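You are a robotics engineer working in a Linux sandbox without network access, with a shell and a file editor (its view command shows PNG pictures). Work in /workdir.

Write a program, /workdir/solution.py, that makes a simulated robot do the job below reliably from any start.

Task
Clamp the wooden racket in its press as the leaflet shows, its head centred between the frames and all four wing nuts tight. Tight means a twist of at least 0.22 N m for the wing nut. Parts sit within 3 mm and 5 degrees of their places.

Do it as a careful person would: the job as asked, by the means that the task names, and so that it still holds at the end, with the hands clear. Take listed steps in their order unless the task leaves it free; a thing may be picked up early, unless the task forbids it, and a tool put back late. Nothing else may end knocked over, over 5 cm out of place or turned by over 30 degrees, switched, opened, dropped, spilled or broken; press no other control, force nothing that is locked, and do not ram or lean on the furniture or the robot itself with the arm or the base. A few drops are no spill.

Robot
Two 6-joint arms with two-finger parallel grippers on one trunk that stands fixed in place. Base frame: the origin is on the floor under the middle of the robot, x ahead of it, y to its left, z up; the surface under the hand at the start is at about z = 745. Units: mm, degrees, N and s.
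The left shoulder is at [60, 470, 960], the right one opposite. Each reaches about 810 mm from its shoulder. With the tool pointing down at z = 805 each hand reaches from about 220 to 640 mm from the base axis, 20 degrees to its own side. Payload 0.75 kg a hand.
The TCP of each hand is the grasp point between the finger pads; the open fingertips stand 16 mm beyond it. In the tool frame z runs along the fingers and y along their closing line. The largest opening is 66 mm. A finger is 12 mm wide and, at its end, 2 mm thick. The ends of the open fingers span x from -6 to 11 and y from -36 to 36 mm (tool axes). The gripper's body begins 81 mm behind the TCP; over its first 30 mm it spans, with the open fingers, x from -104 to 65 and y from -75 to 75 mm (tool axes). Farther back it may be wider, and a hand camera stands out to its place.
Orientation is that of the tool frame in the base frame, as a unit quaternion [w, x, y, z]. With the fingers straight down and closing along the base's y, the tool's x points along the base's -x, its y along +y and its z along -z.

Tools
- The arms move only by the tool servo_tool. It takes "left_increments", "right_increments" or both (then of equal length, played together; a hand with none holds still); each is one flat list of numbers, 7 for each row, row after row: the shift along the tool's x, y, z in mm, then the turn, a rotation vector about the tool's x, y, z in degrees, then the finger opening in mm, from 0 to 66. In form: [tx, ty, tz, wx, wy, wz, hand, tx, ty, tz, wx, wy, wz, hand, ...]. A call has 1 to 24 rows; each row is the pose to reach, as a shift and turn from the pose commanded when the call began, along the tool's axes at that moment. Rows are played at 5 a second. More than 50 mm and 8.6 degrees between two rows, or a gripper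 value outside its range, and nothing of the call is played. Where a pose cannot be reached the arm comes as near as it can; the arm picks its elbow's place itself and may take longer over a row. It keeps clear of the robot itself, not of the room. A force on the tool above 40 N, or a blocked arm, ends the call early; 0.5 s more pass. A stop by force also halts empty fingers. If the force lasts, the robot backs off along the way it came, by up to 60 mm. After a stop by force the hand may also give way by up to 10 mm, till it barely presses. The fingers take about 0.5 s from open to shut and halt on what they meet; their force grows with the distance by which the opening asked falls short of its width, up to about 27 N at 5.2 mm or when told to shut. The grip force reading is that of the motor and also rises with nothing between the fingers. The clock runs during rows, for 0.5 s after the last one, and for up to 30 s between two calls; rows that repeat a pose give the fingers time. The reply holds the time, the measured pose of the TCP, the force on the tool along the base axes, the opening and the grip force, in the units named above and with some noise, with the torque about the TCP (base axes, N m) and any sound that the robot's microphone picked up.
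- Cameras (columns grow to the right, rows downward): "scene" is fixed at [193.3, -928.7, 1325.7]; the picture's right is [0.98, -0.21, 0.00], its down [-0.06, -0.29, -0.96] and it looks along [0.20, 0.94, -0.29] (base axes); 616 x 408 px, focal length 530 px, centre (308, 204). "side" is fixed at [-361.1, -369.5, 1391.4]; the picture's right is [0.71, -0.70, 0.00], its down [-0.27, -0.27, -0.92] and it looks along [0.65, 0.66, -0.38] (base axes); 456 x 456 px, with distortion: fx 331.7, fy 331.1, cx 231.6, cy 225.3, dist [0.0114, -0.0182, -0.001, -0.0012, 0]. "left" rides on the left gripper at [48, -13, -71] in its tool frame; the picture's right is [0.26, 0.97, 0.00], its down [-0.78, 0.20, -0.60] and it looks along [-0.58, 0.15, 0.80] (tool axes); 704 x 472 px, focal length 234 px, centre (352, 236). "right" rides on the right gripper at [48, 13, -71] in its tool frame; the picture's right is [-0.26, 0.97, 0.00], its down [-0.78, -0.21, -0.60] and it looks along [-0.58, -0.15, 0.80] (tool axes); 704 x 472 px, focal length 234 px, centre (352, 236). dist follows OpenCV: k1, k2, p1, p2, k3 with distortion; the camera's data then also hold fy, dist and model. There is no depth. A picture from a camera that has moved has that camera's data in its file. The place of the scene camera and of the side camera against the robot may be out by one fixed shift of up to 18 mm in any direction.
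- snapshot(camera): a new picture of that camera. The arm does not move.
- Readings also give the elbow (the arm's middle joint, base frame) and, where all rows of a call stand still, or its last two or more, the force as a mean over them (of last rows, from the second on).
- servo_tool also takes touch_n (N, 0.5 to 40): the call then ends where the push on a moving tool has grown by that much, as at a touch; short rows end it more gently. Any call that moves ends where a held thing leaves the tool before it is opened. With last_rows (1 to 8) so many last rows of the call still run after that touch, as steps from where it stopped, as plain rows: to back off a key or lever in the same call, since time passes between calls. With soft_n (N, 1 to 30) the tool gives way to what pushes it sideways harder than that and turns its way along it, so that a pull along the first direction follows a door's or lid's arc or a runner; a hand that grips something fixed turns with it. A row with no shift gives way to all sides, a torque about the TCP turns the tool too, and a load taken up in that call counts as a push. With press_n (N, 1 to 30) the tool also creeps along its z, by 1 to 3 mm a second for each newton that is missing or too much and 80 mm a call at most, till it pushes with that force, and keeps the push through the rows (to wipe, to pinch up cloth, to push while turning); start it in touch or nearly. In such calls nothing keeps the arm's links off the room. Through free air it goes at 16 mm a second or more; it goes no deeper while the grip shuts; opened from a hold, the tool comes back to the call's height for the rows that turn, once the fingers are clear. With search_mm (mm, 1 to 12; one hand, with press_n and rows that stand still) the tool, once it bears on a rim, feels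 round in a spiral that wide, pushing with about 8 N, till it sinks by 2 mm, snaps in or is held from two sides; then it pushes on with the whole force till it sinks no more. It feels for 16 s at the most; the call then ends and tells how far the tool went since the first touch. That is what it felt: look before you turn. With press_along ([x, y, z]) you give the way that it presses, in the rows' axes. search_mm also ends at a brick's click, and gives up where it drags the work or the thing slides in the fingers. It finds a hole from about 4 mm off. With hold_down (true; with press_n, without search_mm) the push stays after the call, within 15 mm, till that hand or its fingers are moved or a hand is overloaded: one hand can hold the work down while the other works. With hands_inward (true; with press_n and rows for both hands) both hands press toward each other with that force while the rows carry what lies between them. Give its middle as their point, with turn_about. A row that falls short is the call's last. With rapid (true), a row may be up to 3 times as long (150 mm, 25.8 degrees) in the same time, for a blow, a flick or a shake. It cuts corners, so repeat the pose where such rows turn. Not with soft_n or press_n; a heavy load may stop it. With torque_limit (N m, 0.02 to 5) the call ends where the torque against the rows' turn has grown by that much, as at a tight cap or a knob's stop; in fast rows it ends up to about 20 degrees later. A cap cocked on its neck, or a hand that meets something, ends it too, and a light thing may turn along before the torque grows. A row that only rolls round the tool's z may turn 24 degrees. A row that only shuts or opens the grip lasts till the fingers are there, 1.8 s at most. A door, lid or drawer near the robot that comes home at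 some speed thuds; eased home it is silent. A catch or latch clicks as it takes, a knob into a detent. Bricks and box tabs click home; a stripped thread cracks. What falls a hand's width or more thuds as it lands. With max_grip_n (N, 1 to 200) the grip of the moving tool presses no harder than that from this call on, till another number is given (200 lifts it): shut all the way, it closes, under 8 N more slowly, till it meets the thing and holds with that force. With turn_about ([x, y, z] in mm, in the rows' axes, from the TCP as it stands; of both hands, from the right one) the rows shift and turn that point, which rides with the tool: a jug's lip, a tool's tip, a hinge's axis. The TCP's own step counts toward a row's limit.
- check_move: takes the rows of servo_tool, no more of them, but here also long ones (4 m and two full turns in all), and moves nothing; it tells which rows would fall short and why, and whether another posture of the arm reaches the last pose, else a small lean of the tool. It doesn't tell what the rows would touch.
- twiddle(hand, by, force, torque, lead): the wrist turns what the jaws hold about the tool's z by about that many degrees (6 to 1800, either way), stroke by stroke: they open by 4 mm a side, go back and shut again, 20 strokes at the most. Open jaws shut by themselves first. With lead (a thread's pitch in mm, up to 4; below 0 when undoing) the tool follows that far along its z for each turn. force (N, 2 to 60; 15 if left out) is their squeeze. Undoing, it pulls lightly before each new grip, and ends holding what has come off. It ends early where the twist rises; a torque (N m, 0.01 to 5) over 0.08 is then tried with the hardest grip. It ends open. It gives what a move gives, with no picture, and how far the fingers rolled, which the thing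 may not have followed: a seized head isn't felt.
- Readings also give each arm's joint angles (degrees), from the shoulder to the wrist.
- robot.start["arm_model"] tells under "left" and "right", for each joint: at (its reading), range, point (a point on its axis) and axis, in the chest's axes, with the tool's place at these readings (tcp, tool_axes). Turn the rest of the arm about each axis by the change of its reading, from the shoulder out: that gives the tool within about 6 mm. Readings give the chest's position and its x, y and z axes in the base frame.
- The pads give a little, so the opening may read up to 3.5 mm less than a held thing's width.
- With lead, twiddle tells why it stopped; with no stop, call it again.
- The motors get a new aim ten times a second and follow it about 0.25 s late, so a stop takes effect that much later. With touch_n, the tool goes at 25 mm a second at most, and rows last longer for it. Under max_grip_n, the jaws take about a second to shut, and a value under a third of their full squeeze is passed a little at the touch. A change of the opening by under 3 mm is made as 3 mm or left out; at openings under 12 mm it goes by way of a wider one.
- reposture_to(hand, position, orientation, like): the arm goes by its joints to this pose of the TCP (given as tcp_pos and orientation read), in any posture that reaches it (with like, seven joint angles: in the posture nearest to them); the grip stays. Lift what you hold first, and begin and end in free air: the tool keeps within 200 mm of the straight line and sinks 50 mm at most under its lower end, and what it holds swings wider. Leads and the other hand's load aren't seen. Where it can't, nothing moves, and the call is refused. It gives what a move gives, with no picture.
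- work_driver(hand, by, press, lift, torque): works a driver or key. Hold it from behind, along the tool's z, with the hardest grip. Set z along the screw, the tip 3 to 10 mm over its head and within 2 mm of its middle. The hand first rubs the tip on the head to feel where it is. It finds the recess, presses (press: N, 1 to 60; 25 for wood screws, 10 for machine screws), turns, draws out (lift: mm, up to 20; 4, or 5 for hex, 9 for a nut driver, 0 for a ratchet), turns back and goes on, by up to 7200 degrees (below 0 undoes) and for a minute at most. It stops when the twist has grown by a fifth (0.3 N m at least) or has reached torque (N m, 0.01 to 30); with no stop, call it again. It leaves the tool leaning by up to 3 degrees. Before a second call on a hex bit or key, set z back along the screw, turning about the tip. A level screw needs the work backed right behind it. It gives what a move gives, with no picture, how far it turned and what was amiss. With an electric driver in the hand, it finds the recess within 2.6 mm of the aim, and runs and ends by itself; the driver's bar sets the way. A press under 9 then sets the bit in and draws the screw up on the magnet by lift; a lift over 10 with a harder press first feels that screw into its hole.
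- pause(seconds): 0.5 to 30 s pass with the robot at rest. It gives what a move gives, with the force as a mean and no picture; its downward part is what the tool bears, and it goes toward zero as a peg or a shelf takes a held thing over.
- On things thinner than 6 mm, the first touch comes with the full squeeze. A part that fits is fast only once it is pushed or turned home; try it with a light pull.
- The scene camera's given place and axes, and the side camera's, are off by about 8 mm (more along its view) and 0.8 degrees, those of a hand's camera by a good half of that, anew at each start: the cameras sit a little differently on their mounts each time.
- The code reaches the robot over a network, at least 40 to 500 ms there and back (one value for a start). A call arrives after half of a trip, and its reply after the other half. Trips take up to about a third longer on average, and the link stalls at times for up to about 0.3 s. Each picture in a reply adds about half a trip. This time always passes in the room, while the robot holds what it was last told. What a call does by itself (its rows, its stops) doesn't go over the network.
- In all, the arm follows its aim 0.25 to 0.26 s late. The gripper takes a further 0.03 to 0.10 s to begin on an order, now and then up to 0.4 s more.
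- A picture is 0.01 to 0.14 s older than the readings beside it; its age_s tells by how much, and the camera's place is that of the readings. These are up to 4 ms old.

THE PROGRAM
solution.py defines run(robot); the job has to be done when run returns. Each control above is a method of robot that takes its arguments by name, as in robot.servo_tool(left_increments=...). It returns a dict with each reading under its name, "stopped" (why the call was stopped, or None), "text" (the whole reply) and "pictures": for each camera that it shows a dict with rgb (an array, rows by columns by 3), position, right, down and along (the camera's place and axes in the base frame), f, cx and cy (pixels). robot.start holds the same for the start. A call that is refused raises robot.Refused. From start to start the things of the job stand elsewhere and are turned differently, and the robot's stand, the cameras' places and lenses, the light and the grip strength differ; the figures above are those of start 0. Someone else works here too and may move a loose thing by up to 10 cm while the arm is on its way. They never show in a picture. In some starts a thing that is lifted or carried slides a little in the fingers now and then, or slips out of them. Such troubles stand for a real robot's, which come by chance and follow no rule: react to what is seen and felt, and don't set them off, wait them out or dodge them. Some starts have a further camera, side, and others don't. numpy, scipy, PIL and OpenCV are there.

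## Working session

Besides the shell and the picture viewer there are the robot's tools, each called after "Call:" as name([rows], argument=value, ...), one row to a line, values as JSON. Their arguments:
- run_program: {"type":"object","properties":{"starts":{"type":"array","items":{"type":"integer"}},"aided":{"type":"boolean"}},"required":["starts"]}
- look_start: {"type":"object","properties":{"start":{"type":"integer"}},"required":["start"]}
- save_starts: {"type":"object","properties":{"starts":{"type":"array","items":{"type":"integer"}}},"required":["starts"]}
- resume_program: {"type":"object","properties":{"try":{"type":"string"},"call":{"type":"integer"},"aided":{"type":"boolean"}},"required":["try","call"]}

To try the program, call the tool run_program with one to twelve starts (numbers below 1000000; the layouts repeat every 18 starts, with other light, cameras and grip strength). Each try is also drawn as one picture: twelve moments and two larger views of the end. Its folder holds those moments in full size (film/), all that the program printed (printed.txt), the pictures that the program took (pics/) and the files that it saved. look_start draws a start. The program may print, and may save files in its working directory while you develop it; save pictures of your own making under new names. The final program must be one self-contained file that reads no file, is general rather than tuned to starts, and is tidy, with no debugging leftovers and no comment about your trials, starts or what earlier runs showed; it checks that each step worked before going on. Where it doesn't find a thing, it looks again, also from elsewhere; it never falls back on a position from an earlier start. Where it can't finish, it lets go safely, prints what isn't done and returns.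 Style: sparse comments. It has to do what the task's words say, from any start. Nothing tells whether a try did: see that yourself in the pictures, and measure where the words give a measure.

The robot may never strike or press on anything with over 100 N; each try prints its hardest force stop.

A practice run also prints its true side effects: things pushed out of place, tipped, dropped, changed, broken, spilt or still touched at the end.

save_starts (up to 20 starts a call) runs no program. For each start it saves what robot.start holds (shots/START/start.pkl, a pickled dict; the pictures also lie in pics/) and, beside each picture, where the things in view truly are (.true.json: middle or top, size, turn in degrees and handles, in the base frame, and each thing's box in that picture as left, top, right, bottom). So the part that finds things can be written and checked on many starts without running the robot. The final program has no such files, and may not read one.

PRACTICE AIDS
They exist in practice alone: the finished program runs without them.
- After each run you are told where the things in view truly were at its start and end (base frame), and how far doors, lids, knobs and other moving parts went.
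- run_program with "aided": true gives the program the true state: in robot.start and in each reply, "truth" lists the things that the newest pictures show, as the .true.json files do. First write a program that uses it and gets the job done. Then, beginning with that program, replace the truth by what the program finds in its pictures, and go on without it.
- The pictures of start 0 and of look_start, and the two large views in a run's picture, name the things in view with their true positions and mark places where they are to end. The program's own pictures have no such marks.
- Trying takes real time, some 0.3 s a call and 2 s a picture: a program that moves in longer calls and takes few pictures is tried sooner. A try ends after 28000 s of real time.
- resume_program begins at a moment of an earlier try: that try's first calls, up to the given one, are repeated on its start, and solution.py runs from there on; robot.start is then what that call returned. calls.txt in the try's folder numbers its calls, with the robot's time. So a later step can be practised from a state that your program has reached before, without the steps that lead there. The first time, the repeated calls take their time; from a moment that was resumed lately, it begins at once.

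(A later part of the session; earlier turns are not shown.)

```bash
cd /workdir && cat src/j_job.py
```

```text
class Job:
    def __init__(self, robot):
        self.robot = robot
        self.left, self.right = Arm(robot, "left"), Arm(robot, "right")
        self.bench = Bench()
        self.in_hand = None
        self.lost, self.stocked = [], None
        self.tops, self.rise, self.threaded = {}, {}, set()
        self.slid = np.zeros(3)

    def use(self, arm):
        """Gets the other arm out of the way."""
        other = self.right if arm is self.left else self.left
        if other.p[1] * np.sign(other.shoulder[1]) < 380:
            park(other)
        return arm

    def survey(self):
        """Calibrates both arms and finds the board, the two frames and the racket."""
        left, right, bench = self.left, self.right, self.bench
        board, frame, top = bench.board, bench.frame, bench.top
        acquaint(self.use(right), board, [(300, -110, 0), (300, -280, 0), (280, -40, 30), (380, -200, 0)],
                 np.arange(-40, 41, 4.0))
        by_right = board.place.copy()
        views = acquaint(self.use(left), frame, [(380, 260, 0), (380, 120, 0), (380, 400, 0), (300, 260, 0)],
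                         np.arange(-60, 61, 4.0))
        shots = [shot for shot, _ in views]
        top.place, bench.racket.place = frame.place + [150, 340, 0], frame.place + [-150, 320, 0]
        for thing in (top, board):
            views += [(self.locate(left, thing), thing)]
            middle = thing.pose()[0]
            shot = view(left, middle, outward(left, middle) + 35, 280, 10)
            views += [(shot, thing)] if shot and thing.track([shot], (12, 6, 3)) else []
        scores = calibrate(left, views, shots, (12, 6, 4, 3))
        dbg("left", left.errors, np.array(scores))  #dbg
        self.locate(left, bench.racket)
        for _ in range(3):
            by_left = board.place.copy()
            self.locate(right, board)
            if norm(board.place - by_right) < 3:
                tie(right, board.place, by_left)
                board.place = by_left
                dbg("places", by_right, board.place, frame.place, top.place)  #dbg
                return
            by_right = board.place.copy()
            self.locate(left, board)
        raise Trouble("the board does not keep still")

    def locate(self, arm, thing):
        """Looks for a thing where it was last, then around there; gives the picture that shows it."""
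        self.use(arm)
        arm.grip = WIDE if arm.grip else 0
        middle = thing.pose()[0]
        yaws = thing.place[2] + thing.turns
        for shift, turn, distance in ((0 * X, 0, 310), (0 * X, 50, 380), (110 * Y, -30, 340), (-110 * Y, 30, 340),
                                      (-110 * X, -60, 340), (110 * X, 0, 340)):
            shot = view(arm, middle + shift, outward(arm, middle) + turn, distance, 6)
            if shot and sight(arm, thing, shot, yaws):
                return shot
        raise Trouble(f"the {thing.name} was not found")

    def take_stock(self, p, turns=(0, 70, -70)):
        """Notes the fittings around a place, as seen from several sides."""
        arm = self.use(self.left if p[1] > 70 else self.right)
        arm.grip, p = WIDE, flat(p) + TABLE * Z
        shots = [view(arm, p, outward(arm, p) + turn, 250) for turn in turns]
        self.bench.scan([shot for shot in shots if shot])

    def find(self, kind):
        """The loose fittings of that kind, the handiest for the left arm first."""
        bench = self.bench

        def listed():
            return [part for part in bench.loose if isinstance(part, kind)]
        if self.stocked is not kind or not listed():
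            self.locate(self.right, bench.board)
            middle = bench.board.to_world(40 * X)
            for p in [middle] + [p for p in self.lost if norm(flat(p - middle)) > 90]:
                self.take_stock(p)
            self.lost, self.stocked = [], kind
        around = ([bench.board.to_world([x, y, 0]) for x in (160, -60) for y in (110, -90)]
                  + [bench.frame.to_world([x, y, 0]) for y in (-150, 20, 190, 350) for x in (-130, 70)])
        while not listed():
            if not around:
                raise Trouble(f"no further {kind.name} was found")
            self.take_stock(around.pop(0), (55, -55))
        return sorted(listed(), key=lambda part: norm(part.p - self.left.shoulder) + 100 * (part.tilt > 10) - 100 * part.score)

    def pick(self, part, plan):
        """Takes a fitting by the grip that `plan` gives for it once it has been seen closely."""
        bench, grip = self.bench, plan(part)
        for _ in range(3):
            arm = self.use(grip.arm)
            arm.grip = grip.opening
            travel(arm, grip.p + 42 * Z, grip.R, CARRY)
            seen = bench.study(type(part), arm.look(), part.p, 12)
            dbg("close", part.name, seen.p, seen.p - part.p, seen.tilt, seen.score, "grip", arm.side, grip.yaw, grip.lean)  #dbg
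            bench.loose.remove(part)
            if seen.score < 0.7 * part.sure:
                self.lost.append(part.p)
                raise Trouble(f"the {part.name} is no longer there")
            part, before = seen, grip
            bench.loose.append(part)
            grip = plan(part)
            if grip is None:
                raise Trouble(f"the {part.name} does not lie as it seemed")
            if grip.arm is arm and norm(vec(grip.R @ before.R.T)) < 20 and norm(grip.p - before.p) < 8:
                break
        arm = self.use(grip.arm)
        arm.grip = grip.opening
        travel(arm, grip.p + 22 * Z, grip.R, CARRY)
        bench.loose.remove(part)
        self.in_hand = grip
        grip.come_down()
        arm.fingers(0, 3)
        grip.offset = (part.p - arm.p) @ arm.R * [1, 0, 1]
        dbg("shut", arm.p - grip.p, arm.opening)  #dbg
        if not grip.holding():
            arm.fingers(grip.opening)
        arm.go(grip.p + 42 * Z, grip.R)
        grip.check(arm.look())
        return grip

    def ways(self, part, leans):
        for arm in (self.right, self.left) if part.p[1] < 60 else (self.left, self.right):
            yield from grips(self.bench, arm, part, leans)

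    def standing(self, part, slacks=(21, 30)):
        """A grip that lets one of the hands set a fitting down so nearly upright that it rights itself."""
        spots = self.bench.spots(part, self.left, self.right)
        axis = part.R[:, 2] * (1 if isinstance(part, Nut) else np.sign(part.R[2, 2] + 1e-6))
        ways = list(self.ways(part, LEANS)) if part.tilt > 10 else self.ways(part, range(0, 37, 6))
        for slack in slacks:
            for grip in ways:
                upright = grip.lean + np.degrees(np.arctan2(axis @ heading(grip.yaw), axis[2]))
                for lean in dict.fromkeys(np.clip(upright, low, high) for low, high in ((-46, 54), (-32, 44))):
                    for spot in spots if abs(upright - lean) <= slack else ():
                        p = spot + Z * (grip.held(spot, downward(0, lean)).depth() + 1.2)
                        R = stance(self.bench, grip, p, lean, outward(grip.arm, p))
                        if R is not None:
                            grip.setting = p, R
                            return grip
        return None

    def turning(self, part):
        """A grip that lets a hand lay a lying fitting down elsewhere, turned so that it can then be stood upright."""
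        spots = self.bench.spots(part, self.left, self.right)
        for grip in self.ways(part, (0, 10, -10, 20, -20, 30, 40)) if part.tilt > 60 else ():
            for spot in spots[::2]:
                p = spot + Z * (part.depth() + 1.2)
                for turn in (0, 110, -110, 60, -60):
                    R = stance(self.bench, grip, p, grip.lean, outward(grip.arm, p) + turn)
                    if R is None:
                        continue
                    laid = [type(part)(p - 1.2 * Z, rot(Z * (bearing(R @ grip.axes[:, 2]) + 90 + askew)) @ rot(X * part.lying))
                            for askew in (-10, 10)]
                    if all(self.standing(other, [30]) for other in laid):
                        grip.setting = p, R
                        return grip
        return None

    def staging(self, part):
        return self.standing(part) or self.turning(part)

    def restage(self, part):
        bench, grip = self.bench, self.pick(part, self.staging)
        arm, (p, R) = grip.arm, grip.setting
        dbg("restage", part.name, p, grip.held(p, R).tilt, np.degrees(np.arccos(-R[2, 2])))  #dbg
        if isinstance(part, Washer) and grip.flush:
            spot = bench.board.to_local(p)
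            self.locate(arm, bench.board)
            p, self.stocked = bench.board.to_world(spot), None
        grip.put(p, R)
        self.in_hand = None
        bench.loose.append(bench.study(type(part), arm.look(), p, 12))
        dbg("staged", bench.loose[-1].p - p, bench.loose[-1].tilt, bench.loose[-1].score)  #dbg

    def fetch(self, kind, k, seat):
        """Gets a fitting into the left hand, upright, in a grip that suits stud `k`."""
        left, bench = self.left, self.bench
        p = bench.stud(k, seat + kind.height / 2 + DROP)
        leans = [lean for lean in ([0] if kind is Nut else range(0, 40, 3))
                 if stance(bench, Grip(left, kind(p), p[2] - 8, 0, lean), p, lean, outward(left, p), 75,
                           590 if kind is Nut else 582) is not None]
        if not leans:
            raise Trouble("a stud is out of reach")
        leans = [lean for lean in leans if lean <= max(leans[0] + 6, 27)]

        def plan(part):
            return next(grips(bench, left, part, leans), None) if part.tilt < 10 else None
        for _ in range(5):
            parts = self.find(kind)
            part = next(filter(plan, parts), None)
            if part:
                return self.pick(part, plan)
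            part = next(filter(self.staging, parts), None)
            if not part:
                break
            self.restage(part)
        raise Trouble(f"no {kind.name} could be taken")

    def regain(self):
        """Finds the press again."""
        bench = self.bench
        if bench.frame.covered:
            before = bench.top.place.copy()
            self.locate(self.left, bench.top)
            bench.carry_along(before)
        else:
            self.locate(self.left, bench.frame)

    def flank(self, p, R, round_=0):
        """Pictures from both sides of a pose of the left hand, from other places in each round."""
        left, shots = self.left, []
        sides = ((-24, 46), (-36, 32), (-20, 62))[round_ % 3]
        for at in sorted((p + side * R[:, 1] for side in sides), key=lambda at: norm(at - left.p)):
            travel(left, at, left.leaned(at, R), CARRY)
            shots.append(left.look())
        return shots

    def aim(self, grip, k):
        """Sights stud `k`, or the washer on it; gives the stud's top and the tool's axes for it."""
        bench = self.bench
        for round_ in range(5):
            stud = bench.stud(k)
            R = stance(bench, grip, stud - grip.travel * Z, grip.lean, self.facing(grip, k), 60, 595)
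            if R is None:
                raise Trouble("a stud is out of reach")
            shots = self.flank(grip.tool(stud + Z * (grip.part.height / 2 + 30), R), R, round_)
            grip.check(shots[-1])
            mark, rise = (Washer, self.rise[k]) if isinstance(grip.part, Nut) else (Stud, 0)
            seen = mark(stud - rise).sighted(shots)
            if seen is not None:
                return seen + rise, R
            self.regain()
        raise Trouble("a stud does not show")

    def onto(self, grip, k, seat):
        """Brings the held fitting over stud `k` and a little way down it; gives the stud's top and the tool's axes."""
        left, half = self.left, grip.part.height / 2
        grip.travel = Frame.STUD_TOP - seat - half - DROP
        for shifts in ([0], [0, -1.4], [0, 1.4], [1.5j, -1.5j], [-2.6, 2.6], [-2 + 2j, -2 - 2j], [2 + 2j, 2 - 2j]):
            top, R = self.aim(grip, k)
            for shift in shifts:
                p = grip.tool(top + Z * half, R) + rot(Z * bearing(-R[:, 0])) @ [np.real(shift), np.imag(shift), 0]
                left.descend(p + 3 * Z, R, 0.6, 2.0, 5)
                miss = left.p - p
                left.go(p - 7 * Z, R, 2.5, free=False)
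                left.look()  #dbg
                dbg("onto", grip.part.name, k, shift, miss @ rot(Z * bearing(-R[:, 0])), (left.p - p) @ rot(Z * bearing(-R[:, 0])))  #dbg
                if left.p[2] < p[2] - 3.6:
                    return top, R
            left.go(p + 12 * Z, R)
        raise Trouble(f"the {grip.part.name} does not go onto its stud")

    def facing(self, grip, k):
        return outward(self.left, self.bench.stud(k)) + 100 * isinstance(grip.part, Nut)

    def seated(self, kind, k, seat, R, round_):
        """Whether a spacer or a washer shows on stud `k`."""
        left, top = self.left, self.tops[k]
        place = top + Z * (seat + kind.height / 2 - Frame.STUD_TOP)
        seen = kind(place).sighted(self.flank(top + Z * (kind.height / 2 + 30) - R @ [PAD_X, 0, 12], R, round_))
        if seen is None or norm(seen - place) > 4:
            return False
        self.rise[k] = top - place + 0.7 * flat(place - seen)
        return True

    def comb(self, k, level, R):
        """Strokes down stud `k` with nearly shut fingers, to free a fitting that hangs askew."""
        left, top = self.left, self.tops[k]
        left.grip = 12
        for turn in (90, -90, 0):
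            for lean in range(0, 25, 6):
                R_turned = left.leaned(top, downward(bearing(-R[:, 0]) + turn), lean)
                p = top - R_turned @ [PAD_X, 0, TIP]
                if left.reaches(p, R_turned):
                    travel(left, p + 22 * Z, R_turned, CARRY)
                    left.descend(p + 11 * Z, R_turned, 1.0, 2.0)
                    left.go(p + Z * (level + 2 - Frame.STUD_TOP), R_turned, 3, free=False)
                    left.go(p + 30 * Z, R_turned)
                    break
        left.grip = CLEAR

    def slip_on(self, kind, k, seat):
        """Puts a spacer or a washer on stud `k`, to lie at the height `seat`."""
        left = self.left
        grip = self.fetch(kind, k, seat)
        top, R = self.onto(grip, k, seat)
        self.tops[k] = top
        p = grip.tool(top - grip.travel * Z, R)
        left.go(flat(left.p) + Z * p[2], R, 5, free=False)
        grip.check(left.look())
        self.in_hand = None
        left.fingers(grip.width + 14)
        left.go(grip.tool(top + Z * (kind.height / 2 + 30), R), R, hold=0)
        for round_ in range(3):
            if self.seated(kind, k, seat, R, round_):
                return
            self.regain()
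            if norm(self.bench.stud(k) - top) > 4:
                self.tops[k] = self.bench.stud(k)
            if round_ == 0:
                self.comb(k, seat + kind.height, R)
        self.lost.append(top)
        raise Trouble(f"a {kind.name} is not on its stud")

    def start_nut(self, k):
< truncated lines 311-408 >
...et]
        left.grip = WIDE
        for lean in (19, 22, 17):
            before, middle = things[0].place.copy(), bench.frame.to_world(20 * Z)
            shots = [view(left, middle - 35 * heading(yaw), yaw, 320, lean) for yaw in bench.frame.place[2] - np.array([0, 90])]
            if all(shots) and things[0].track(shots, (12, 6, 3)):
                if bench.frame.covered:
                    bench.carry_along(before)
                elif not bench.racket.track(shots, (12, 6, 3)):
                    self.locate(left, bench.racket)
                if together(things, shots):
                    dbg_rel(bench)  #dbg
                    return
            else:
                self.regain()
        raise Trouble("the racket does not show in the press")

    def take_up(self, clasp):
        """Takes hold of a thing, after a last look at whether it still lies there."""
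        left, thing, before = self.left, clasp.thing, clasp.thing.place
        left.grip = WIDE
        p, R = clasp.tool(*thing.pose())
        travel(left, p + 45 * Z, R)
        if not thing.unmoved(left.look()):
            self.locate(left, thing)
            if norm(thing.place - before) > 5:
                raise Trouble(f"the {thing.name} has been moved")
            thing.place = before
        self.in_hand, thing.home = clasp, thing.place
        clasp.take()

    def recover(self, thing, seat, within, clasp_for):
        """Looks how a thing has come down. Tells whether it lies at its `seat` on the frame; else sees it onto the table."""
        left, frame = self.left, self.bench.frame
        left.grip, middle = WIDE, flat(thing.place) + Z * TABLE
        shots = [view(left, middle, outward(left, middle) + yaw, 330, 6) for yaw in (-60, 0, 70)]
        found = thing.settle([shot for shot in shots if shot], frame)
        (rise, *tilt), centred = thing.tipped, norm((thing.place - frame.place)[:2]) < within
        if not found or norm(tilt) < 2.2 and abs(rise - seat * centred) < 4:
            thing.z, thing.tipped = TABLE + seat * centred, np.zeros(3)
            return centred
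        self.in_hand = clasp = clasp_for(thing.home)
        clasp.take()
        clasp.put_back()
        self.in_hand = None
        return False

    def shaft_clasp(self, holds):
        """The best hold on the shaft, and the place that it goes with, of (distance, place, cost) options."""
        racket = self.bench.racket
        options = [(cost + pitch + 3 * roll, distance, pitch, roll, place)
                   for distance, place, cost in holds for pitch in range(0, 37, 3) for roll in (0, 7, 14)]
        for _, distance, pitch, roll, place in sorted(options, key=lambda option: option[0]):
            axes = rot(-Y * roll) @ downward(-90, pitch)
            clasp = Clasp(self.left, racket, np.array([0, -distance, 5.35]), axes, 7.0, 4.2 + (distance > 180) * 0.8 - roll / 10)
            if clasp.suits(racket.pose(), self.bench.frame.pose(place)):
                dbg("shaft", distance, place, pitch, roll)  #dbg
                return clasp, place
        raise Trouble("the racket is out of reach")

    def clear_of_studs(self, place):
        """A hold on the shaft of the fallen racket."""
        bench = self.bench
        studs = bench.racket.to_local(bench.frame.to_world(Frame.STUDS))
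        return self.shaft_clasp([(distance, place, abs(distance - 220) + 4 * max(45 - norm(flat(studs + Y * distance)).min(), 0))
                                 for distance in range(180, 261, 10)])[0]

    def off_centre(self):
        """How far the racket's head is from the frame's middle, and how far it is turned."""
        racket, frame = self.bench.racket, self.bench.frame
        return norm((racket.place - frame.place)[:2]), abs(wrap(racket.place[2] - frame.place[2]))

    def shifts(self):
        """Ways to slide the frame to the left and nearer, on which the racket's handle clears the board."""
        bench = self.bench
        spare = bench.frame.place[0] - 30 - bench.board.to_world(bench.board.skyline())[:, 0].max()
        return [np.array([-x, y, 0.0]) for x in range(0, int(np.clip(spare, 0, 150)) + 1, 5) for y in range(0, 300, 10)]

    def draw_near(self):
        """Slides the open frame toward the left arm, as far as its neighbours leave room."""
        left, frame = self.left, self.bench.frame
        self.locate(left, self.bench.top)
        others, rails = cKDTree(flat(self.bench.obstacles(TABLE, frame))), flat(frame.to_world(frame.rails()))
        free = [shift for shift in self.shifts() if min(others.query(rails + shift * t)[0].min() for t in (0.3, 0.6, 1)) > 10]
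        shift = min(free, key=lambda shift: norm(frame.to_world(-200 * Y) + shift - left.shoulder), default=0 * X)
        for lean in range(0, 31, 6):
            clasp = Clasp(left, frame, np.array([0, 118, 5.0]), downward(0, lean), 30.0, 3.0 - lean / 15)
            if clasp.suits(frame.pose(), frame.pose(frame.place + shift)):
                clasp.take()
                clasp.slide(frame.place + shift, frame.z, 2.0, 3)
                clasp.release()
                self.slid += shift
                break
        self.inspect([frame], [-40, 40], 290)

    def lay_racket(self):
        left, racket, frame = self.left, self.bench.racket, self.bench.frame

        def hold(*options):
            self.inspect([racket], [-60], 200)
            return self.shaft_clasp([(distance, np.r_[frame.to_world(Y * short)[:2], frame.place[2]], 0.8 * short - distance)
                                     for distance, short in [*product((220, 210, 200), (0, 20)), *options]])
        self.inspect([frame], [0], 290)
        self.locate(left, racket)
        try:
            clasp, place = hold()
        except Trouble:
            self.draw_near()
            clasp, place = hold((190, 24))
        self.take_up(clasp)
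        clasp.bring(racket.place, clasp.clear, 12, free=False)
        clasp.check()
        clasp.bring(place, clasp.clear, 22)
        left.look()  #dbg
        clasp.check()
        racket.z = frame.z + Frame.THICK
        clasp.bring(place, racket.z + 12, 10)
        clasp.bring(place, racket.z + 0.5, 4, free=False)
        self.in_hand = None
        clasp.release()

    def centre_racket(self, within=1.0):
        racket, frame = self.bench.racket, self.bench.frame
        for round_ in range(7):
            reckoned = racket.place.copy()
            self.measure_press()
            bias = np.clip(racket.place - reckoned, -3, 3)
            off, turned = self.off_centre()
            dbg("racket", racket.place - frame.place, bias)  #dbg
            if off < within + 0.12 * round_ and turned < 1.5 * within:
                return
            if off > 35:
                raise Trouble("the racket is not in the frame")
            clasp, place = self.shaft_clasp([(156, frame.place, 0)])
            clasp.take()
            clasp.slide(place - bias * [1, 1, 0], racket.z + 1.5)
            clasp.release()
        raise Trouble("the racket's head is not centred")

    def fit_racket(self):
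        racket = self.bench.racket
        if racket.home is None or not self.recover(racket, Frame.THICK, 30, self.clear_of_studs):
            self.lay_racket()
        self.centre_racket()

    def bar_clasp(self, place, along=0.0):
        """A hold on the top frame's bar, with which it can be taken to `place`."""
        top = self.bench.top
        for lean in range(0, 46, 3):
            clasp = Clasp(self.left, top, np.array([along, 0, 21.0]), downward(0, lean), 25.0, 7.0 - lean / 15)
            if clasp.suits(top.pose(), top.pose(place)):
                return clasp
        raise Trouble("the top frame is out of reach")

    def lay_top(self):
        left, top, frame = self.left, self.bench.top, self.bench.frame
        self.inspect([frame], [0], 290)
        self.locate(left, top)
        self.inspect([top], [0], 230)
        far = norm(flat(top.place - left.shoulder))
        if far > 645:
            nearer = top.place - X * (far - 590)
            clasp = self.bar_clasp(nearer, -45.0)
            clasp.take()
            clasp.slide(nearer, top.z, 4.0, 2)
            clasp.release()
            self.inspect([top], [0], 230)
        clasp = self.bar_clasp(frame.place)
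        self.take_up(clasp)
        left.look()  #dbg
        clear = frame.z + Frame.STUD_TOP
        clasp.bring(top.place, clear + 18, 10, free=False)
        clasp.check()
        clasp.bring(frame.place + [0, max(top.place[1] - frame.place[1] - 60, 0), 0], clear + 18)
        clasp.bring(frame.place, clear + 18)
        left.look()  #dbg
        top.place = clasp.place()
        clasp.check()
        shifts = [(0, 0, 0)] * 2 + [(2.2 * x, 2.2 * y, 0) for x, y, _ in circle(1, 0, 6)] + [(0, 0, 1), (0, 0, -1)]
        for shift in shifts:
            place = frame.place + shift
            left.descend(*clasp.tool(np.r_[place[:2], clear + 4], rot(Z * place[2])), 0.8, 2)
            dbg("top over", clasp.place() - frame.place)  #dbg
            clasp.bring(place, clear - 9, 3, free=False)
            sunk = clear - (left.p - left.R @ clasp.axes.T @ clasp.offset)[2]
            dbg("top", shift, sunk, vec(left.R @ clasp.axes.T))  #dbg
            left.look()  #dbg
            if sunk > 5.5:
                break
        else:
            raise Trouble("the top frame does not go onto the studs")
        top.z = frame.z + STACK - Frame.THICK
        clasp.bring(clasp.place(), top.z + 1, 4, free=False)
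        dbg("top down", (left.p - left.R @ clasp.axes.T @ clasp.offset)[2] - top.z, vec(left.R @ clasp.axes.T))  #dbg
        self.in_hand = None
        clasp.release()

    def fit_top(self):
        top, frame, racket = self.bench.top, self.bench.frame, self.bench.racket
        frame.covered, racket.cover = False, None
        if top.home is None:
            self.lay_top()
        elif not self.recover(top, STACK - Frame.THICK, 6, self.bar_clasp):
            self.fit_racket()
            self.lay_top()
        frame.covered, racket.cover = True, top
        self.measure_press()
        if norm(top.to_world(Frame.STUDS) - frame.to_world(Frame.STUDS + Z * (top.z - frame.z))).max() > 5:
            raise Trouble("the top frame is not on the studs")

    def shift_press(self, place):
        """Slides the press over the table by the top frame's bar."""
        top, frame = self.bench.top, self.bench.frame
        for _ in range(3):
            way = place - frame.place
            if norm(way[:2]) < 3 and abs(way[2]) < 2:
                return
            clasp = self.bar_clasp(top.place + way)
            clasp.take()
            before = top.place.copy()
            clasp.slide(before + way, top.z - 1.5, 1.0, 4)
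            clasp.release()
            self.bench.carry_along(before)
            self.slid += top.place - before
            self.measure_press()

    def bring_in_reach(self):
        """Slides the press, if need be, to where the upright hand reaches every stud."""
        frame = self.bench.frame
        studs = flat(frame.to_world(Frame.STUDS) - self.left.shoulder)
        if norm(studs).max() > 578:
            self.shift_press(frame.place + min(self.shifts(), key=lambda s: norm(s) + 12 * max(norm(studs + s).max() - 570, 0)))

    def slide_back(self):
        self.measure_press()
        if norm(self.slid) > 20:
            self.shift_press(self.bench.frame.place - self.slid)

    def let_go(self):
        """Puts back what is held, opens the hands and raises them."""
        grip, self.in_hand, self.stocked = self.in_hand, None, None
        if grip:
            with suppress(Trouble):
                if grip.arm.grip == 0 and grip.holding():
                    grip.put_back()
            if isinstance(grip, Clasp):
                grip.thing.place = grip.thing.place if grip.arm.grip else grip.place()
            else:
                self.lost += [grip.arm.p] + [grip.part.p] * int(norm(flat(grip.arm.p - grip.part.p)) > 90)
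        for arm in (self.left, self.right):
            with suppress(Trouble):
                if arm.grip == 0 and arm.opening > 3:
                    low = min(arm.p[2], self.bench.support(arm.tip) + TIP + 6)
                    arm.move(flat(arm.p) + Z * low, step=8, free=False, touch_n=12)
            with suppress(Trouble):
                if arm.grip == 0:
                    arm.fingers(min(arm.opening + 20, WIDE))
                if arm.p[2] < CARRY - 10:
                    above = flat(arm.p) + Z * CARRY
                    arm.move(above, arm.leaned(above, arm.R))

    def attempt(self, step, *arguments, tries=5):
        for left_over in range(tries - 1, -1, -1):
            try:
                return step(*arguments)
            except Exception as trouble:
                dbg("TROUBLE", step.__name__, trouble if isinstance(trouble, Trouble) else traceback.format_exc())  #dbg
                self.let_go()
                if not left_over:
                    raise

    def check_result(self):
        self.measure_press()
        off, turned = self.off_centre()
        if off > 2.8 or turned > 4:
            raise Trouble(f"the racket's head is {off:.1f} mm and {turned:.1f} degrees off")

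    def plan(self):
        """The steps of the job, each with its name."""
        studs, crosswise = range(4), (0, 3, 1, 2)
        return [("finding the parts", self.survey),
                *[("the spacers", self.slip_on, Spacer, k, Frame.THICK) for k in studs],
                ("the racket", self.fit_racket),
                ("the top frame", self.fit_top),
                ("the washers", self.bring_in_reach),
                ("the washers", self.centre_racket, 1.2),
                *[("the washers", self.slip_on, Washer, k, STACK) for k in studs],
                *[("the wing nuts", self.start_nut, k) for k in studs],
                ("tightening", self.centre_racket, 1.5),
                *[("tightening", self.tighten, k) for k in crosswise * 2],
                ("sliding the press back", self.slide_back),
                ("the last check", self.check_result)]

    def withdraw(self):
        for arm in (self.left, self.right):
            try:
                park(arm)
            except Trouble as trouble:
                print(f"The {arm.side} hand is not parked: {trouble}.")


def run(robot):
    robot = Counting(robot)  #dbg
    job = Job(robot)
    job = dbg_resume(job, robot)  #dbg
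    steps = job.plan()
    for index, (_, step, *arguments) in enumerate(steps):
        if index < job.done: continue  #dbg
        try:
            job.attempt(step, *arguments)
        except Exception as trouble:
            print(f"Gave up, as {trouble}. Not done: {', '.join(dict.fromkeys(name for name, *_ in steps[index:]))}.")
            checkpoint(job, "fail")  #dbg
            break
        job.done = index + 1; checkpoint(job, "%d %s" % (index, step.__name__)); dbg_save()  #dbg
        if job.done == STOP: break  #dbg
    job.withdraw()
    dbg_save()  #dbg
```

```bash
cd /workdir && sed -n 308,412p src/j_job.py
```

```text
        raise Trouble(f"a {kind.name} is not on its stud")

    def start_nut(self, k):
        """Threads a wing nut onto stud `k` and spins it down to just short of its washer."""
        left = self.left
        if k in self.threaded:
            with suppress(Trouble):
                self.sight_nut(k)
                return
        grip = self.fetch(Nut, k, SEAT)
        top, R = self.onto(grip, k, SEAT)
        left.go(flat(left.p) + Z * (grip.tool(top, R)[2] + Nut.height / 2 - 9.5), R, 3, free=False)
        if left.roll(180, torque_limit=0.2):
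            left.roll(-150)
            raise Trouble("a wing nut does not take its thread")
        dbg("first stroke", left.twist, left.p - grip.tool(top + 10 * Z, R))  #dbg
        self.in_hand = None
        self.threaded.add(k)
        self.lost.append(top)
        left.fingers(CLEAR)
        left.roll(-180)
        p = top + Z * (SEAT - Frame.STUD_TOP + 5 + TIP)
        left.descend(p, R, 1.0, 1.5)
        for _ in range(9):
            left.grip = Nut.width + 6
            left.nudge(0.5 * (p - left.p))
            jammed = left.roll(210, torque_limit=0.15)
            dbg("stroke", left.p - p, left.twist, left.opening, jammed)  #dbg
            left.fingers(CLEAR)
            if jammed:
                break
            left.roll(-210)
        left.go(left.p + 45 * Z, left.leaned(left.p + 45 * Z, R))
        self.sight_nut(k)
        self.lost.pop()

    def sight_nut(self, k):
        """The wing nut on stud `k`."""
        left, bench = self.left, self.bench
        left.grip = CLEAR
        for round_, higher in enumerate((0, 3, 8, 0)):
            nut = Nut(bench.stud(k, SEAT + Nut.height / 2 + higher))
            shots = self.flank(nut.p + 48 * Z, downward(outward(left, nut.p) + 60), round_)
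            nut.R = nut.turned(shots[0], 8).R
            seen = nut.sighted(shots)
            if seen is not None:
                return Nut(seen, nut.R)
            self.regain()
        raise Trouble("a wing nut is not on its stud")

    def wind(self):
        """Turns the held nut on until it is tight, or the wrist is at its end; tells which."""
        left, slack, before = self.left, 0, 0.0
        while left.q[5] > -150:
            if slack == 4:
                slack = 0
                left.roll(left.q[5] + 155, 9, torque_limit=0.12)
            left.roll(3)
            dbg("wind", left.q[5], left.twist, left.opening, left.p)  #dbg
            if min(left.twist, before) > TIGHT or left.twist > 1.4 * TIGHT:
                return True
            before = left.twist
            slack = slack + 1 if before < 0.12 else 0
        return False

    def tighten(self, k):
        left = self.left
        nut = self.sight_nut(k)
        p = nut.p + Z * (3 + TIP - Nut.height / 2)
        for _ in range(10):
            ahead = outward(left, p) + 55
            R = downward(ahead + wrap(bearing(nut.R[:, 0]) - ahead, 180))
            travel(left, p + 12 * Z, R, 0)
            left.descend(p, R, 0.8, 1.3)
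            left.fingers(0, 2)
            if not Nut.width - 3 < left.opening < Nut.span + 2:
                raise Trouble("a wing nut is not in the fingers")
            tight = self.wind()
            left.fingers(CLEAR)
            if tight:
                left.look()  #dbg
                left.go(left.p + 45 * Z, left.leaned(left.p + 45 * Z, left.R))
                return
            nut = nut.turned(left.look(), 4)
        raise Trouble("a wing nut does not get tight")

    def inspect(self, things, yaws, distance=250):
        """Measures things that lie together, from several sides; looks for them if they have gone."""
        left, middle = self.left, things[0].pose()[0]
        left.grip = WIDE
        shots = [view(left, middle, outward(left, middle) + yaw, distance) for yaw in yaws]
        shots = [shot for shot in shots if shot]
        for thing in things:
            if not (shots and thing.track(shots, (12, 6, 3))):
                self.locate(left, thing)
        return shots

    def measure_press(self):
        """Measures the frames and the racket against one another, from the side and from the wide end."""
        left, bench = self.left, self.bench
        things = [bench.top] * bench.frame.covered + [bench.frame, bench.racket]
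        left.grip = WIDE
        for lean in (19, 22, 17):
            before, middle = things[0].place.copy(), bench.frame.to_world(20 * Z)
            shots = [view(left, middle - 35 * heading(yaw), yaw, 320, lean) for yaw in bench.frame.place[2] - np.array([0, 90])]
```

```bash
cd /workdir && cat src/f_hand.py src/e_bench.py
```

```text
class Grip:
    """A way to hold a fitting: `offset` is its middle in the tool frame."""

    def __init__(self, arm, part, floor, yaw, lean):
        contact, self.width, bite, _ = part.pinch()
        self.arm, self.part, self.yaw, self.lean = arm, part, yaw, lean
        self.opening = self.width + 20
        self.R = downward(yaw, lean)
        self.flush = contact[2] - floor < 3 or isinstance(part, Nut) and part.tilt > 10
        if self.flush:
            self.p = flat(contact) + Z * floor - self.R @ [PAD_X + 4.8 * np.clip(lean / 20, -1, 1), 0, TIP]
        else:
            lowest = floor + 1.2 + 4.8 * abs(np.sin(np.radians(lean)))
            self.p = contact - self.R @ [part.pad_x, 0, TIP - min(bite, (lowest - contact[2]) / self.R[2, 2])]
        self.offset, self.axes = (part.p - self.p) @ self.R, self.R.T @ part.R

    def held(self, p, R):
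        return type(self.part)(p + R @ self.offset, R @ self.axes)

    def holding(self):
        return -4.0 < self.arm.opening - self.width < 1.5

    def tool(self, p, R):
        """Where the TCP is when the fitting's middle is at `p`."""
        return p - R @ self.offset

    def come_down(self):
        if self.flush:
            self.arm.alight(self.p, self.R)
        else:
            self.arm.descend(self.p, self.R, 1.5, 1.3)
        if self.arm.p[2] > self.p[2] + 5:
            raise Trouble(f"something is in the way of the {self.part.name}")

    def check(self, shot):
        """Finds how the fitting sits in the fingers now."""
        if not self.holding():
            raise Trouble(f"the {self.part.name} is not in the fingers")
        p, R = shot.tool()
        fits = []
        for pivot in self.part.pivots:
            expected = self.held(p, R)
            expected.R = rot(R[:, 1] * pivot) @ expected.R
            seen = expected.fitted(shot, 6, unit(expected.p - shot.c), R[:, 0])
            fits.append((seen.score - 0.08 * bool(pivot), pivot, seen.p))
        score, pivot, seen = max(fits, key=lambda fit: fit[0])
        dbg("held", self.part.name, self.arm.opening, np.array([f[0] for f in fits]), (seen - p) @ R - self.offset)  #dbg
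        if score > 0.15:
            self.offset = (seen - p) @ R * [1, 0, 1]
            if abs(pivot) > 20:
                raise Trouble(f"the {self.part.name} has turned in the fingers")

    def put(self, p, R):
        """Sets the fitting down with its middle at `p`."""
        arm = self.arm
        travel(arm, self.tool(p, R) + 25 * Z, R, CARRY)
        arm.descend(self.tool(p, R), R, 1.5, 1.5, free=False)
        arm.fingers(self.width + 12)
        arm.go(arm.p + 40 * Z)

    def put_back(self):
        self.put(self.part.p, self.R)


def grips(bench, arm, part, leans):
    """Grips that the arm can make without touching anything else, the easiest first."""
    floor = part.p[2] - part.depth()
    if abs(floor - TABLE - Board.RAIL) < 0.5:
        floor = TABLE + Board.TOP
    cloud = bench.obstacles(floor, part)
    cloud = cloud[norm(flat(cloud - part.p)) < 260]
    options = []
    for yaw in part.pinch()[3]:
        for lean in leans:
            grip = Grip(arm, part, floor, yaw, lean)
            gap, grip.opening = max((room(cloud, grip.p, grip.R, opening, grip.width) + (opening - grip.opening) / 8, opening)
                                    for opening in (grip.opening, grip.opening - 11))
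            aside = abs(wrap(yaw - outward(arm, part.p)))
            if gap > -1.5:
                options.append((abs(lean) - 5 * min(gap, 4) + 0.03 * aside, grip))
    return (grip for _, grip in sorted(options, key=lambda option: option[0]) if arm.reaches(grip.p, grip.R))


def stance(bench, grip, p, lean, yaw, above=40, stretch=590):
    """Tool axes, with a heading near `yaw`, to bring a held fitting's middle to `p`."""
    cloud = bench.obstacles(p[2] - grip.part.height / 2 - 8 * isinstance(grip.part, Washer), grip.part)
    cloud = cloud[norm(flat(cloud - p)) > 3]
    for turn in sorted(range(-165, 181, 15), key=abs):
        R = downward(yaw + turn, lean)
        at = grip.tool(p, R)
        if grip.arm.reaches(at, R, above, stretch) and room(cloud, at, R, grip.width + 12, grip.width) > 1.5:
            return R
    return None


class Clasp:
    """A hold on a flat thing: `offset` and `axes` are the tool's pose in the thing's own frame."""

    def __init__(self, arm, thing, contact, axes, width, bite):
        self.arm, self.thing, self.axes, self.width = arm, thing, axes, width
        self.offset = contact - axes @ [PAD_X, 0, TIP - bite]
        self.clear = TABLE + 72

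    def tool(self, p, R):
        return p + R @ self.offset, R @ self.axes

    def suits(self, *poses):
        return all(self.arm.reaches(*self.tool(*pose), 70) for pose in poses)

    def place(self):
        """Where the thing is by the arm's own reckoning."""
        R = self.arm.R @ self.axes.T
        return np.r_[(self.arm.p - R @ self.offset)[:2], bearing(R[:, 0])]

    def holding(self):
        return -3.0 < self.arm.opening - self.width < 2.0

    def check(self):
        if not self.holding():
            raise Trouble(f"the {self.thing.name} is not in the fingers")

    def take(self):
        arm, (p, R) = self.arm, self.tool(*self.thing.pose())
        arm.grip = self.width + 22
        travel(arm, p + 30 * Z, R)
        arm.descend(p, R, 1.2, 1.2)
        if arm.p[2] > p[2] + 3:
            raise Trouble(f"something is in the way of the {self.thing.name}")
        slip, across = self.thing.to_local(arm.p) - self.offset, self.axes[:, 1]
        arm.fingers(0, 3)
        self.offset = self.offset + slip - across * (slip @ across)
        dbg("clasp", self.thing.name, slip, arm.opening, self.place() - self.thing.place)  #dbg
        self.check()

    def bring(self, place, z, step=20.0, **options):
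        self.arm.go(*self.tool(np.r_[place[:2], z], rot(Z * place[2])), step, **options)

    def slide(self, place, z, within=0.7, tries=5):
        """Pushes the thing along to `place`, aiming beyond it by what the arm falls short."""
        aim = np.array(place, float)
        for _ in range(tries):
            self.bring(aim, z, 8, free=False)
            miss = place - self.place()
            dbg("slide", miss)  #dbg
            if norm(miss[:2]) < within and abs(miss[2]) < 1:
                break
            aim += 0.7 * np.clip(miss, -8, 8)

    def release(self):
        self.thing.place, self.thing.tipped = self.place(), np.zeros(3)
        self.arm.fingers(self.width + 22)
        self.arm.go(self.arm.p + 45 * Z)

    def put_back(self):
        self.bring(self.place(), self.clear, 10, free=False)
        self.bring(self.thing.home, self.clear)
        self.thing.z = TABLE
        self.bring(self.thing.home, TABLE + 1, 8, free=False)
        self.release()


# Blocks of the gripper: distance behind the fingertips, span along x, half width.
GRIPPER = [(84, -32, 48, 78), (80, 30, 64, 32), (118, -108, -30, 28)]


def room(cloud, p, R, opening, width):
    """The least gap between the gripper and the points or the table, as it shuts from `opening` to `width`."""
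    x, y, z = ((cloud - p) @ R).T
    up = TIP - z
    fingers = np.max([-up, -1.3 - 0.37 * up - x, x - 8.3 - 0.17 * up,
                      np.abs(y) - opening / 2 - 2 - 0.5 * up, width / 2 - 1 - np.abs(y)], 0)
    blocks = [np.max([start - up, low - x, x - high, np.abs(y) - half], 0) for start, low, high, half in GRIPPER]
    lowest = min(R[2] @ [side, 0, TIP - start] for start, *sides, _ in GRIPPER for side in sides)
    return min(np.min([fingers] + blocks, initial=6.0), p[2] + lowest - TABLE - 3)


class Bench:
    """What lies where on the table."""
    STAND = np.concatenate([box(1, 800, z) + 175 * X for z in (770, 800, 835)])

    def __init__(self):
        self.board, self.frame, self.top, self.racket = Board(), Frame(), TopFrame(), Racket()
        self.loose = []

    def flats(self):
        return [thing for thing in (self.board, self.frame, self.top, self.racket) if thing.place is not None]

    def support(self, p):
        """Height of the surface that a fitting would lie on here."""
        levels = [(thing.z, thing.level(thing.to_local(p))) for thing in self.flats()]
        return max([TABLE] + [z + level for z, level in levels if level])

    def obstacles(self, floor, but=None):
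        cloud = np.concatenate([thing.to_world(thing.skyline()) for thing in self.flats() if thing is not but]
                               + [part.points() for part in self.loose if part is not but] + [self.STAND])
        return cloud[cloud[:, 2] > floor + 2]

    def stud(self, k, z=Frame.STUD_TOP):
        return self.frame.to_world(Frame.STUDS[k] + Z * z)

    def carry_along(self, before):
        """The top frame has moved from `before`, and with it what lies under it."""
        for thing in (self.frame, self.racket):
            thing.place = thing.place + self.top.place - before

    def study(self, kind, shot, p, reach):
        """The fitting of that kind near `p` that best explains a picture."""
        def fit(level, R, near, reach):
            part = kind(near, R)
            part.p = shot.ground(shot.project(near), level + part.depth())
            part = part.fitted(shot, reach)
            near, far = ([self.support(q) for q in part.p + circle(radius, 0, 6)] for radius in (2.5, 6))
            unlikely = level not in near or part.tilt < 10 and max(far) > level
            part.score -= kind.seldom_tipped * part.tilt / 90 + 0.15 * unlikely
            return part.score, level, part
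        levels = {self.support(p + 9 * heading(a) * r) for a in range(0, 360, 60) for r in (0.5, 1.2)}
        _, level, best = max((fit(level, R, p, reach) for level in levels for R in kind.attitudes), key=lambda f: f[0])
        for turn in (8, 4) if kind is Nut or best.tilt > 10 else ():
            others = [fit(level, rot(Z * way * turn) @ best.R, best.p, 2)[2] for way in (1, -1)]
            best = max([best] + others, key=lambda part: part.score)
        return best

    def scan(self, shots):
        """Brings the list of loose fittings up to date with what several pictures agree on."""
        def witnesses(p):
            return [shot for shot in shots if norm(p - shot.c) < 350 and unit(shot.c - p)[2] > 0.66
                    and shot.sees(shot.project(p + circle(14, 0, 8))).all()]
        found = []
        for kind in (Spacer, Nut, Washer):
            for shot in shots:
                for p in kind.glimpses(shot):
                    settled = [part for part in found if norm(flat(part.p - p)) < 10 and part.score > 1.4 * part.sure]
                    if shot in witnesses(p) and self.may_lie(p) and not settled:
                        part = self.study(kind, shot, p, 8)
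                        others = [part.fitted(other, 2.5).score - kind.seldom_tipped * part.tilt / 90
                                  for other in witnesses(part.p) if other is not shot]
                        part.score = np.mean([part.score] + others) - 0.1 * (not others)
                        found.append(part)
        self.loose = [part for part in self.loose if not witnesses(part.p)]
        self.rest = found  #dbg
        for part in sorted(found, key=lambda part: part.sure - part.score):
            if part.score > part.sure and all(norm(flat(part.p - other.p)) > max(14, 0.3 * (part.span + other.span))
                                              for other in self.loose):
                self.loose.append(part)
        dbg("scan", *[f"{p.name[:3]}{np.round(p.p).astype(int)}/{p.tilt:.0f}:{p.score:.2f}" for p in self.loose])  #dbg

    def may_lie(self, p):
        """Whether what shows here can be a loose fitting, not a stud or the racket's handle."""
        x, y, _ = self.racket.to_local(p)
        handle = abs(x) < 26 and -560 < y < -340
        studs = norm(flat(self.frame.to_world(Frame.STUDS) - p)).min() < 16
        return p[0] > 190 and p[1] > self.board.place[1] - 190 and not handle and not studs

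    def spots(self, part, left, right):
        """Free places for a fitting: first where both hands can get at it, then, if it lies tipped, on the felt."""
        if isinstance(part, Washer):
            others = [other.p for other in self.loose if other is not part] + [np.zeros(3)]
            spots = [self.board.to_world([0, y, Board.RAIL]) for y in range(84, -1, -14)]
            return [p for p in spots if norm(flat(p - others)).min() > 36]
        cloud = self.obstacles(TABLE, part)

        def rated(places):
            for p in places:
                p = flat(p) + Z * self.support(p)
                if p[0] > self.board.place[0] - 75 and all(self.support(q) == p[2] for q in p + circle(22, 0, 8)):
                    space = norm(flat(cloud[cloud[:, 2] > p[2] + 2] - p)).min()
                    far = max(norm(flat(p - left.shoulder)), norm(flat(p - right.shoulder)) - 25)
                    if space > 30:
                        yield max(far, 545) - 2 * min(space, 48) + 0.01 * far, p

        def best(places, count):
            return [p for _, p in sorted(rated(places), key=lambda spot: spot[0])[:count]]
        between = [np.array([x, y, 0.0]) for x in range(260, 401, 15) for y in range(-75, 121, 15)]
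        felt = [self.board.to_world([x, y, 0]) for x in (-55, 55) for y in range(-80, 81, 40)]
        return best(between, 8) + best(felt, 5 * (part.tilt > 10))
```

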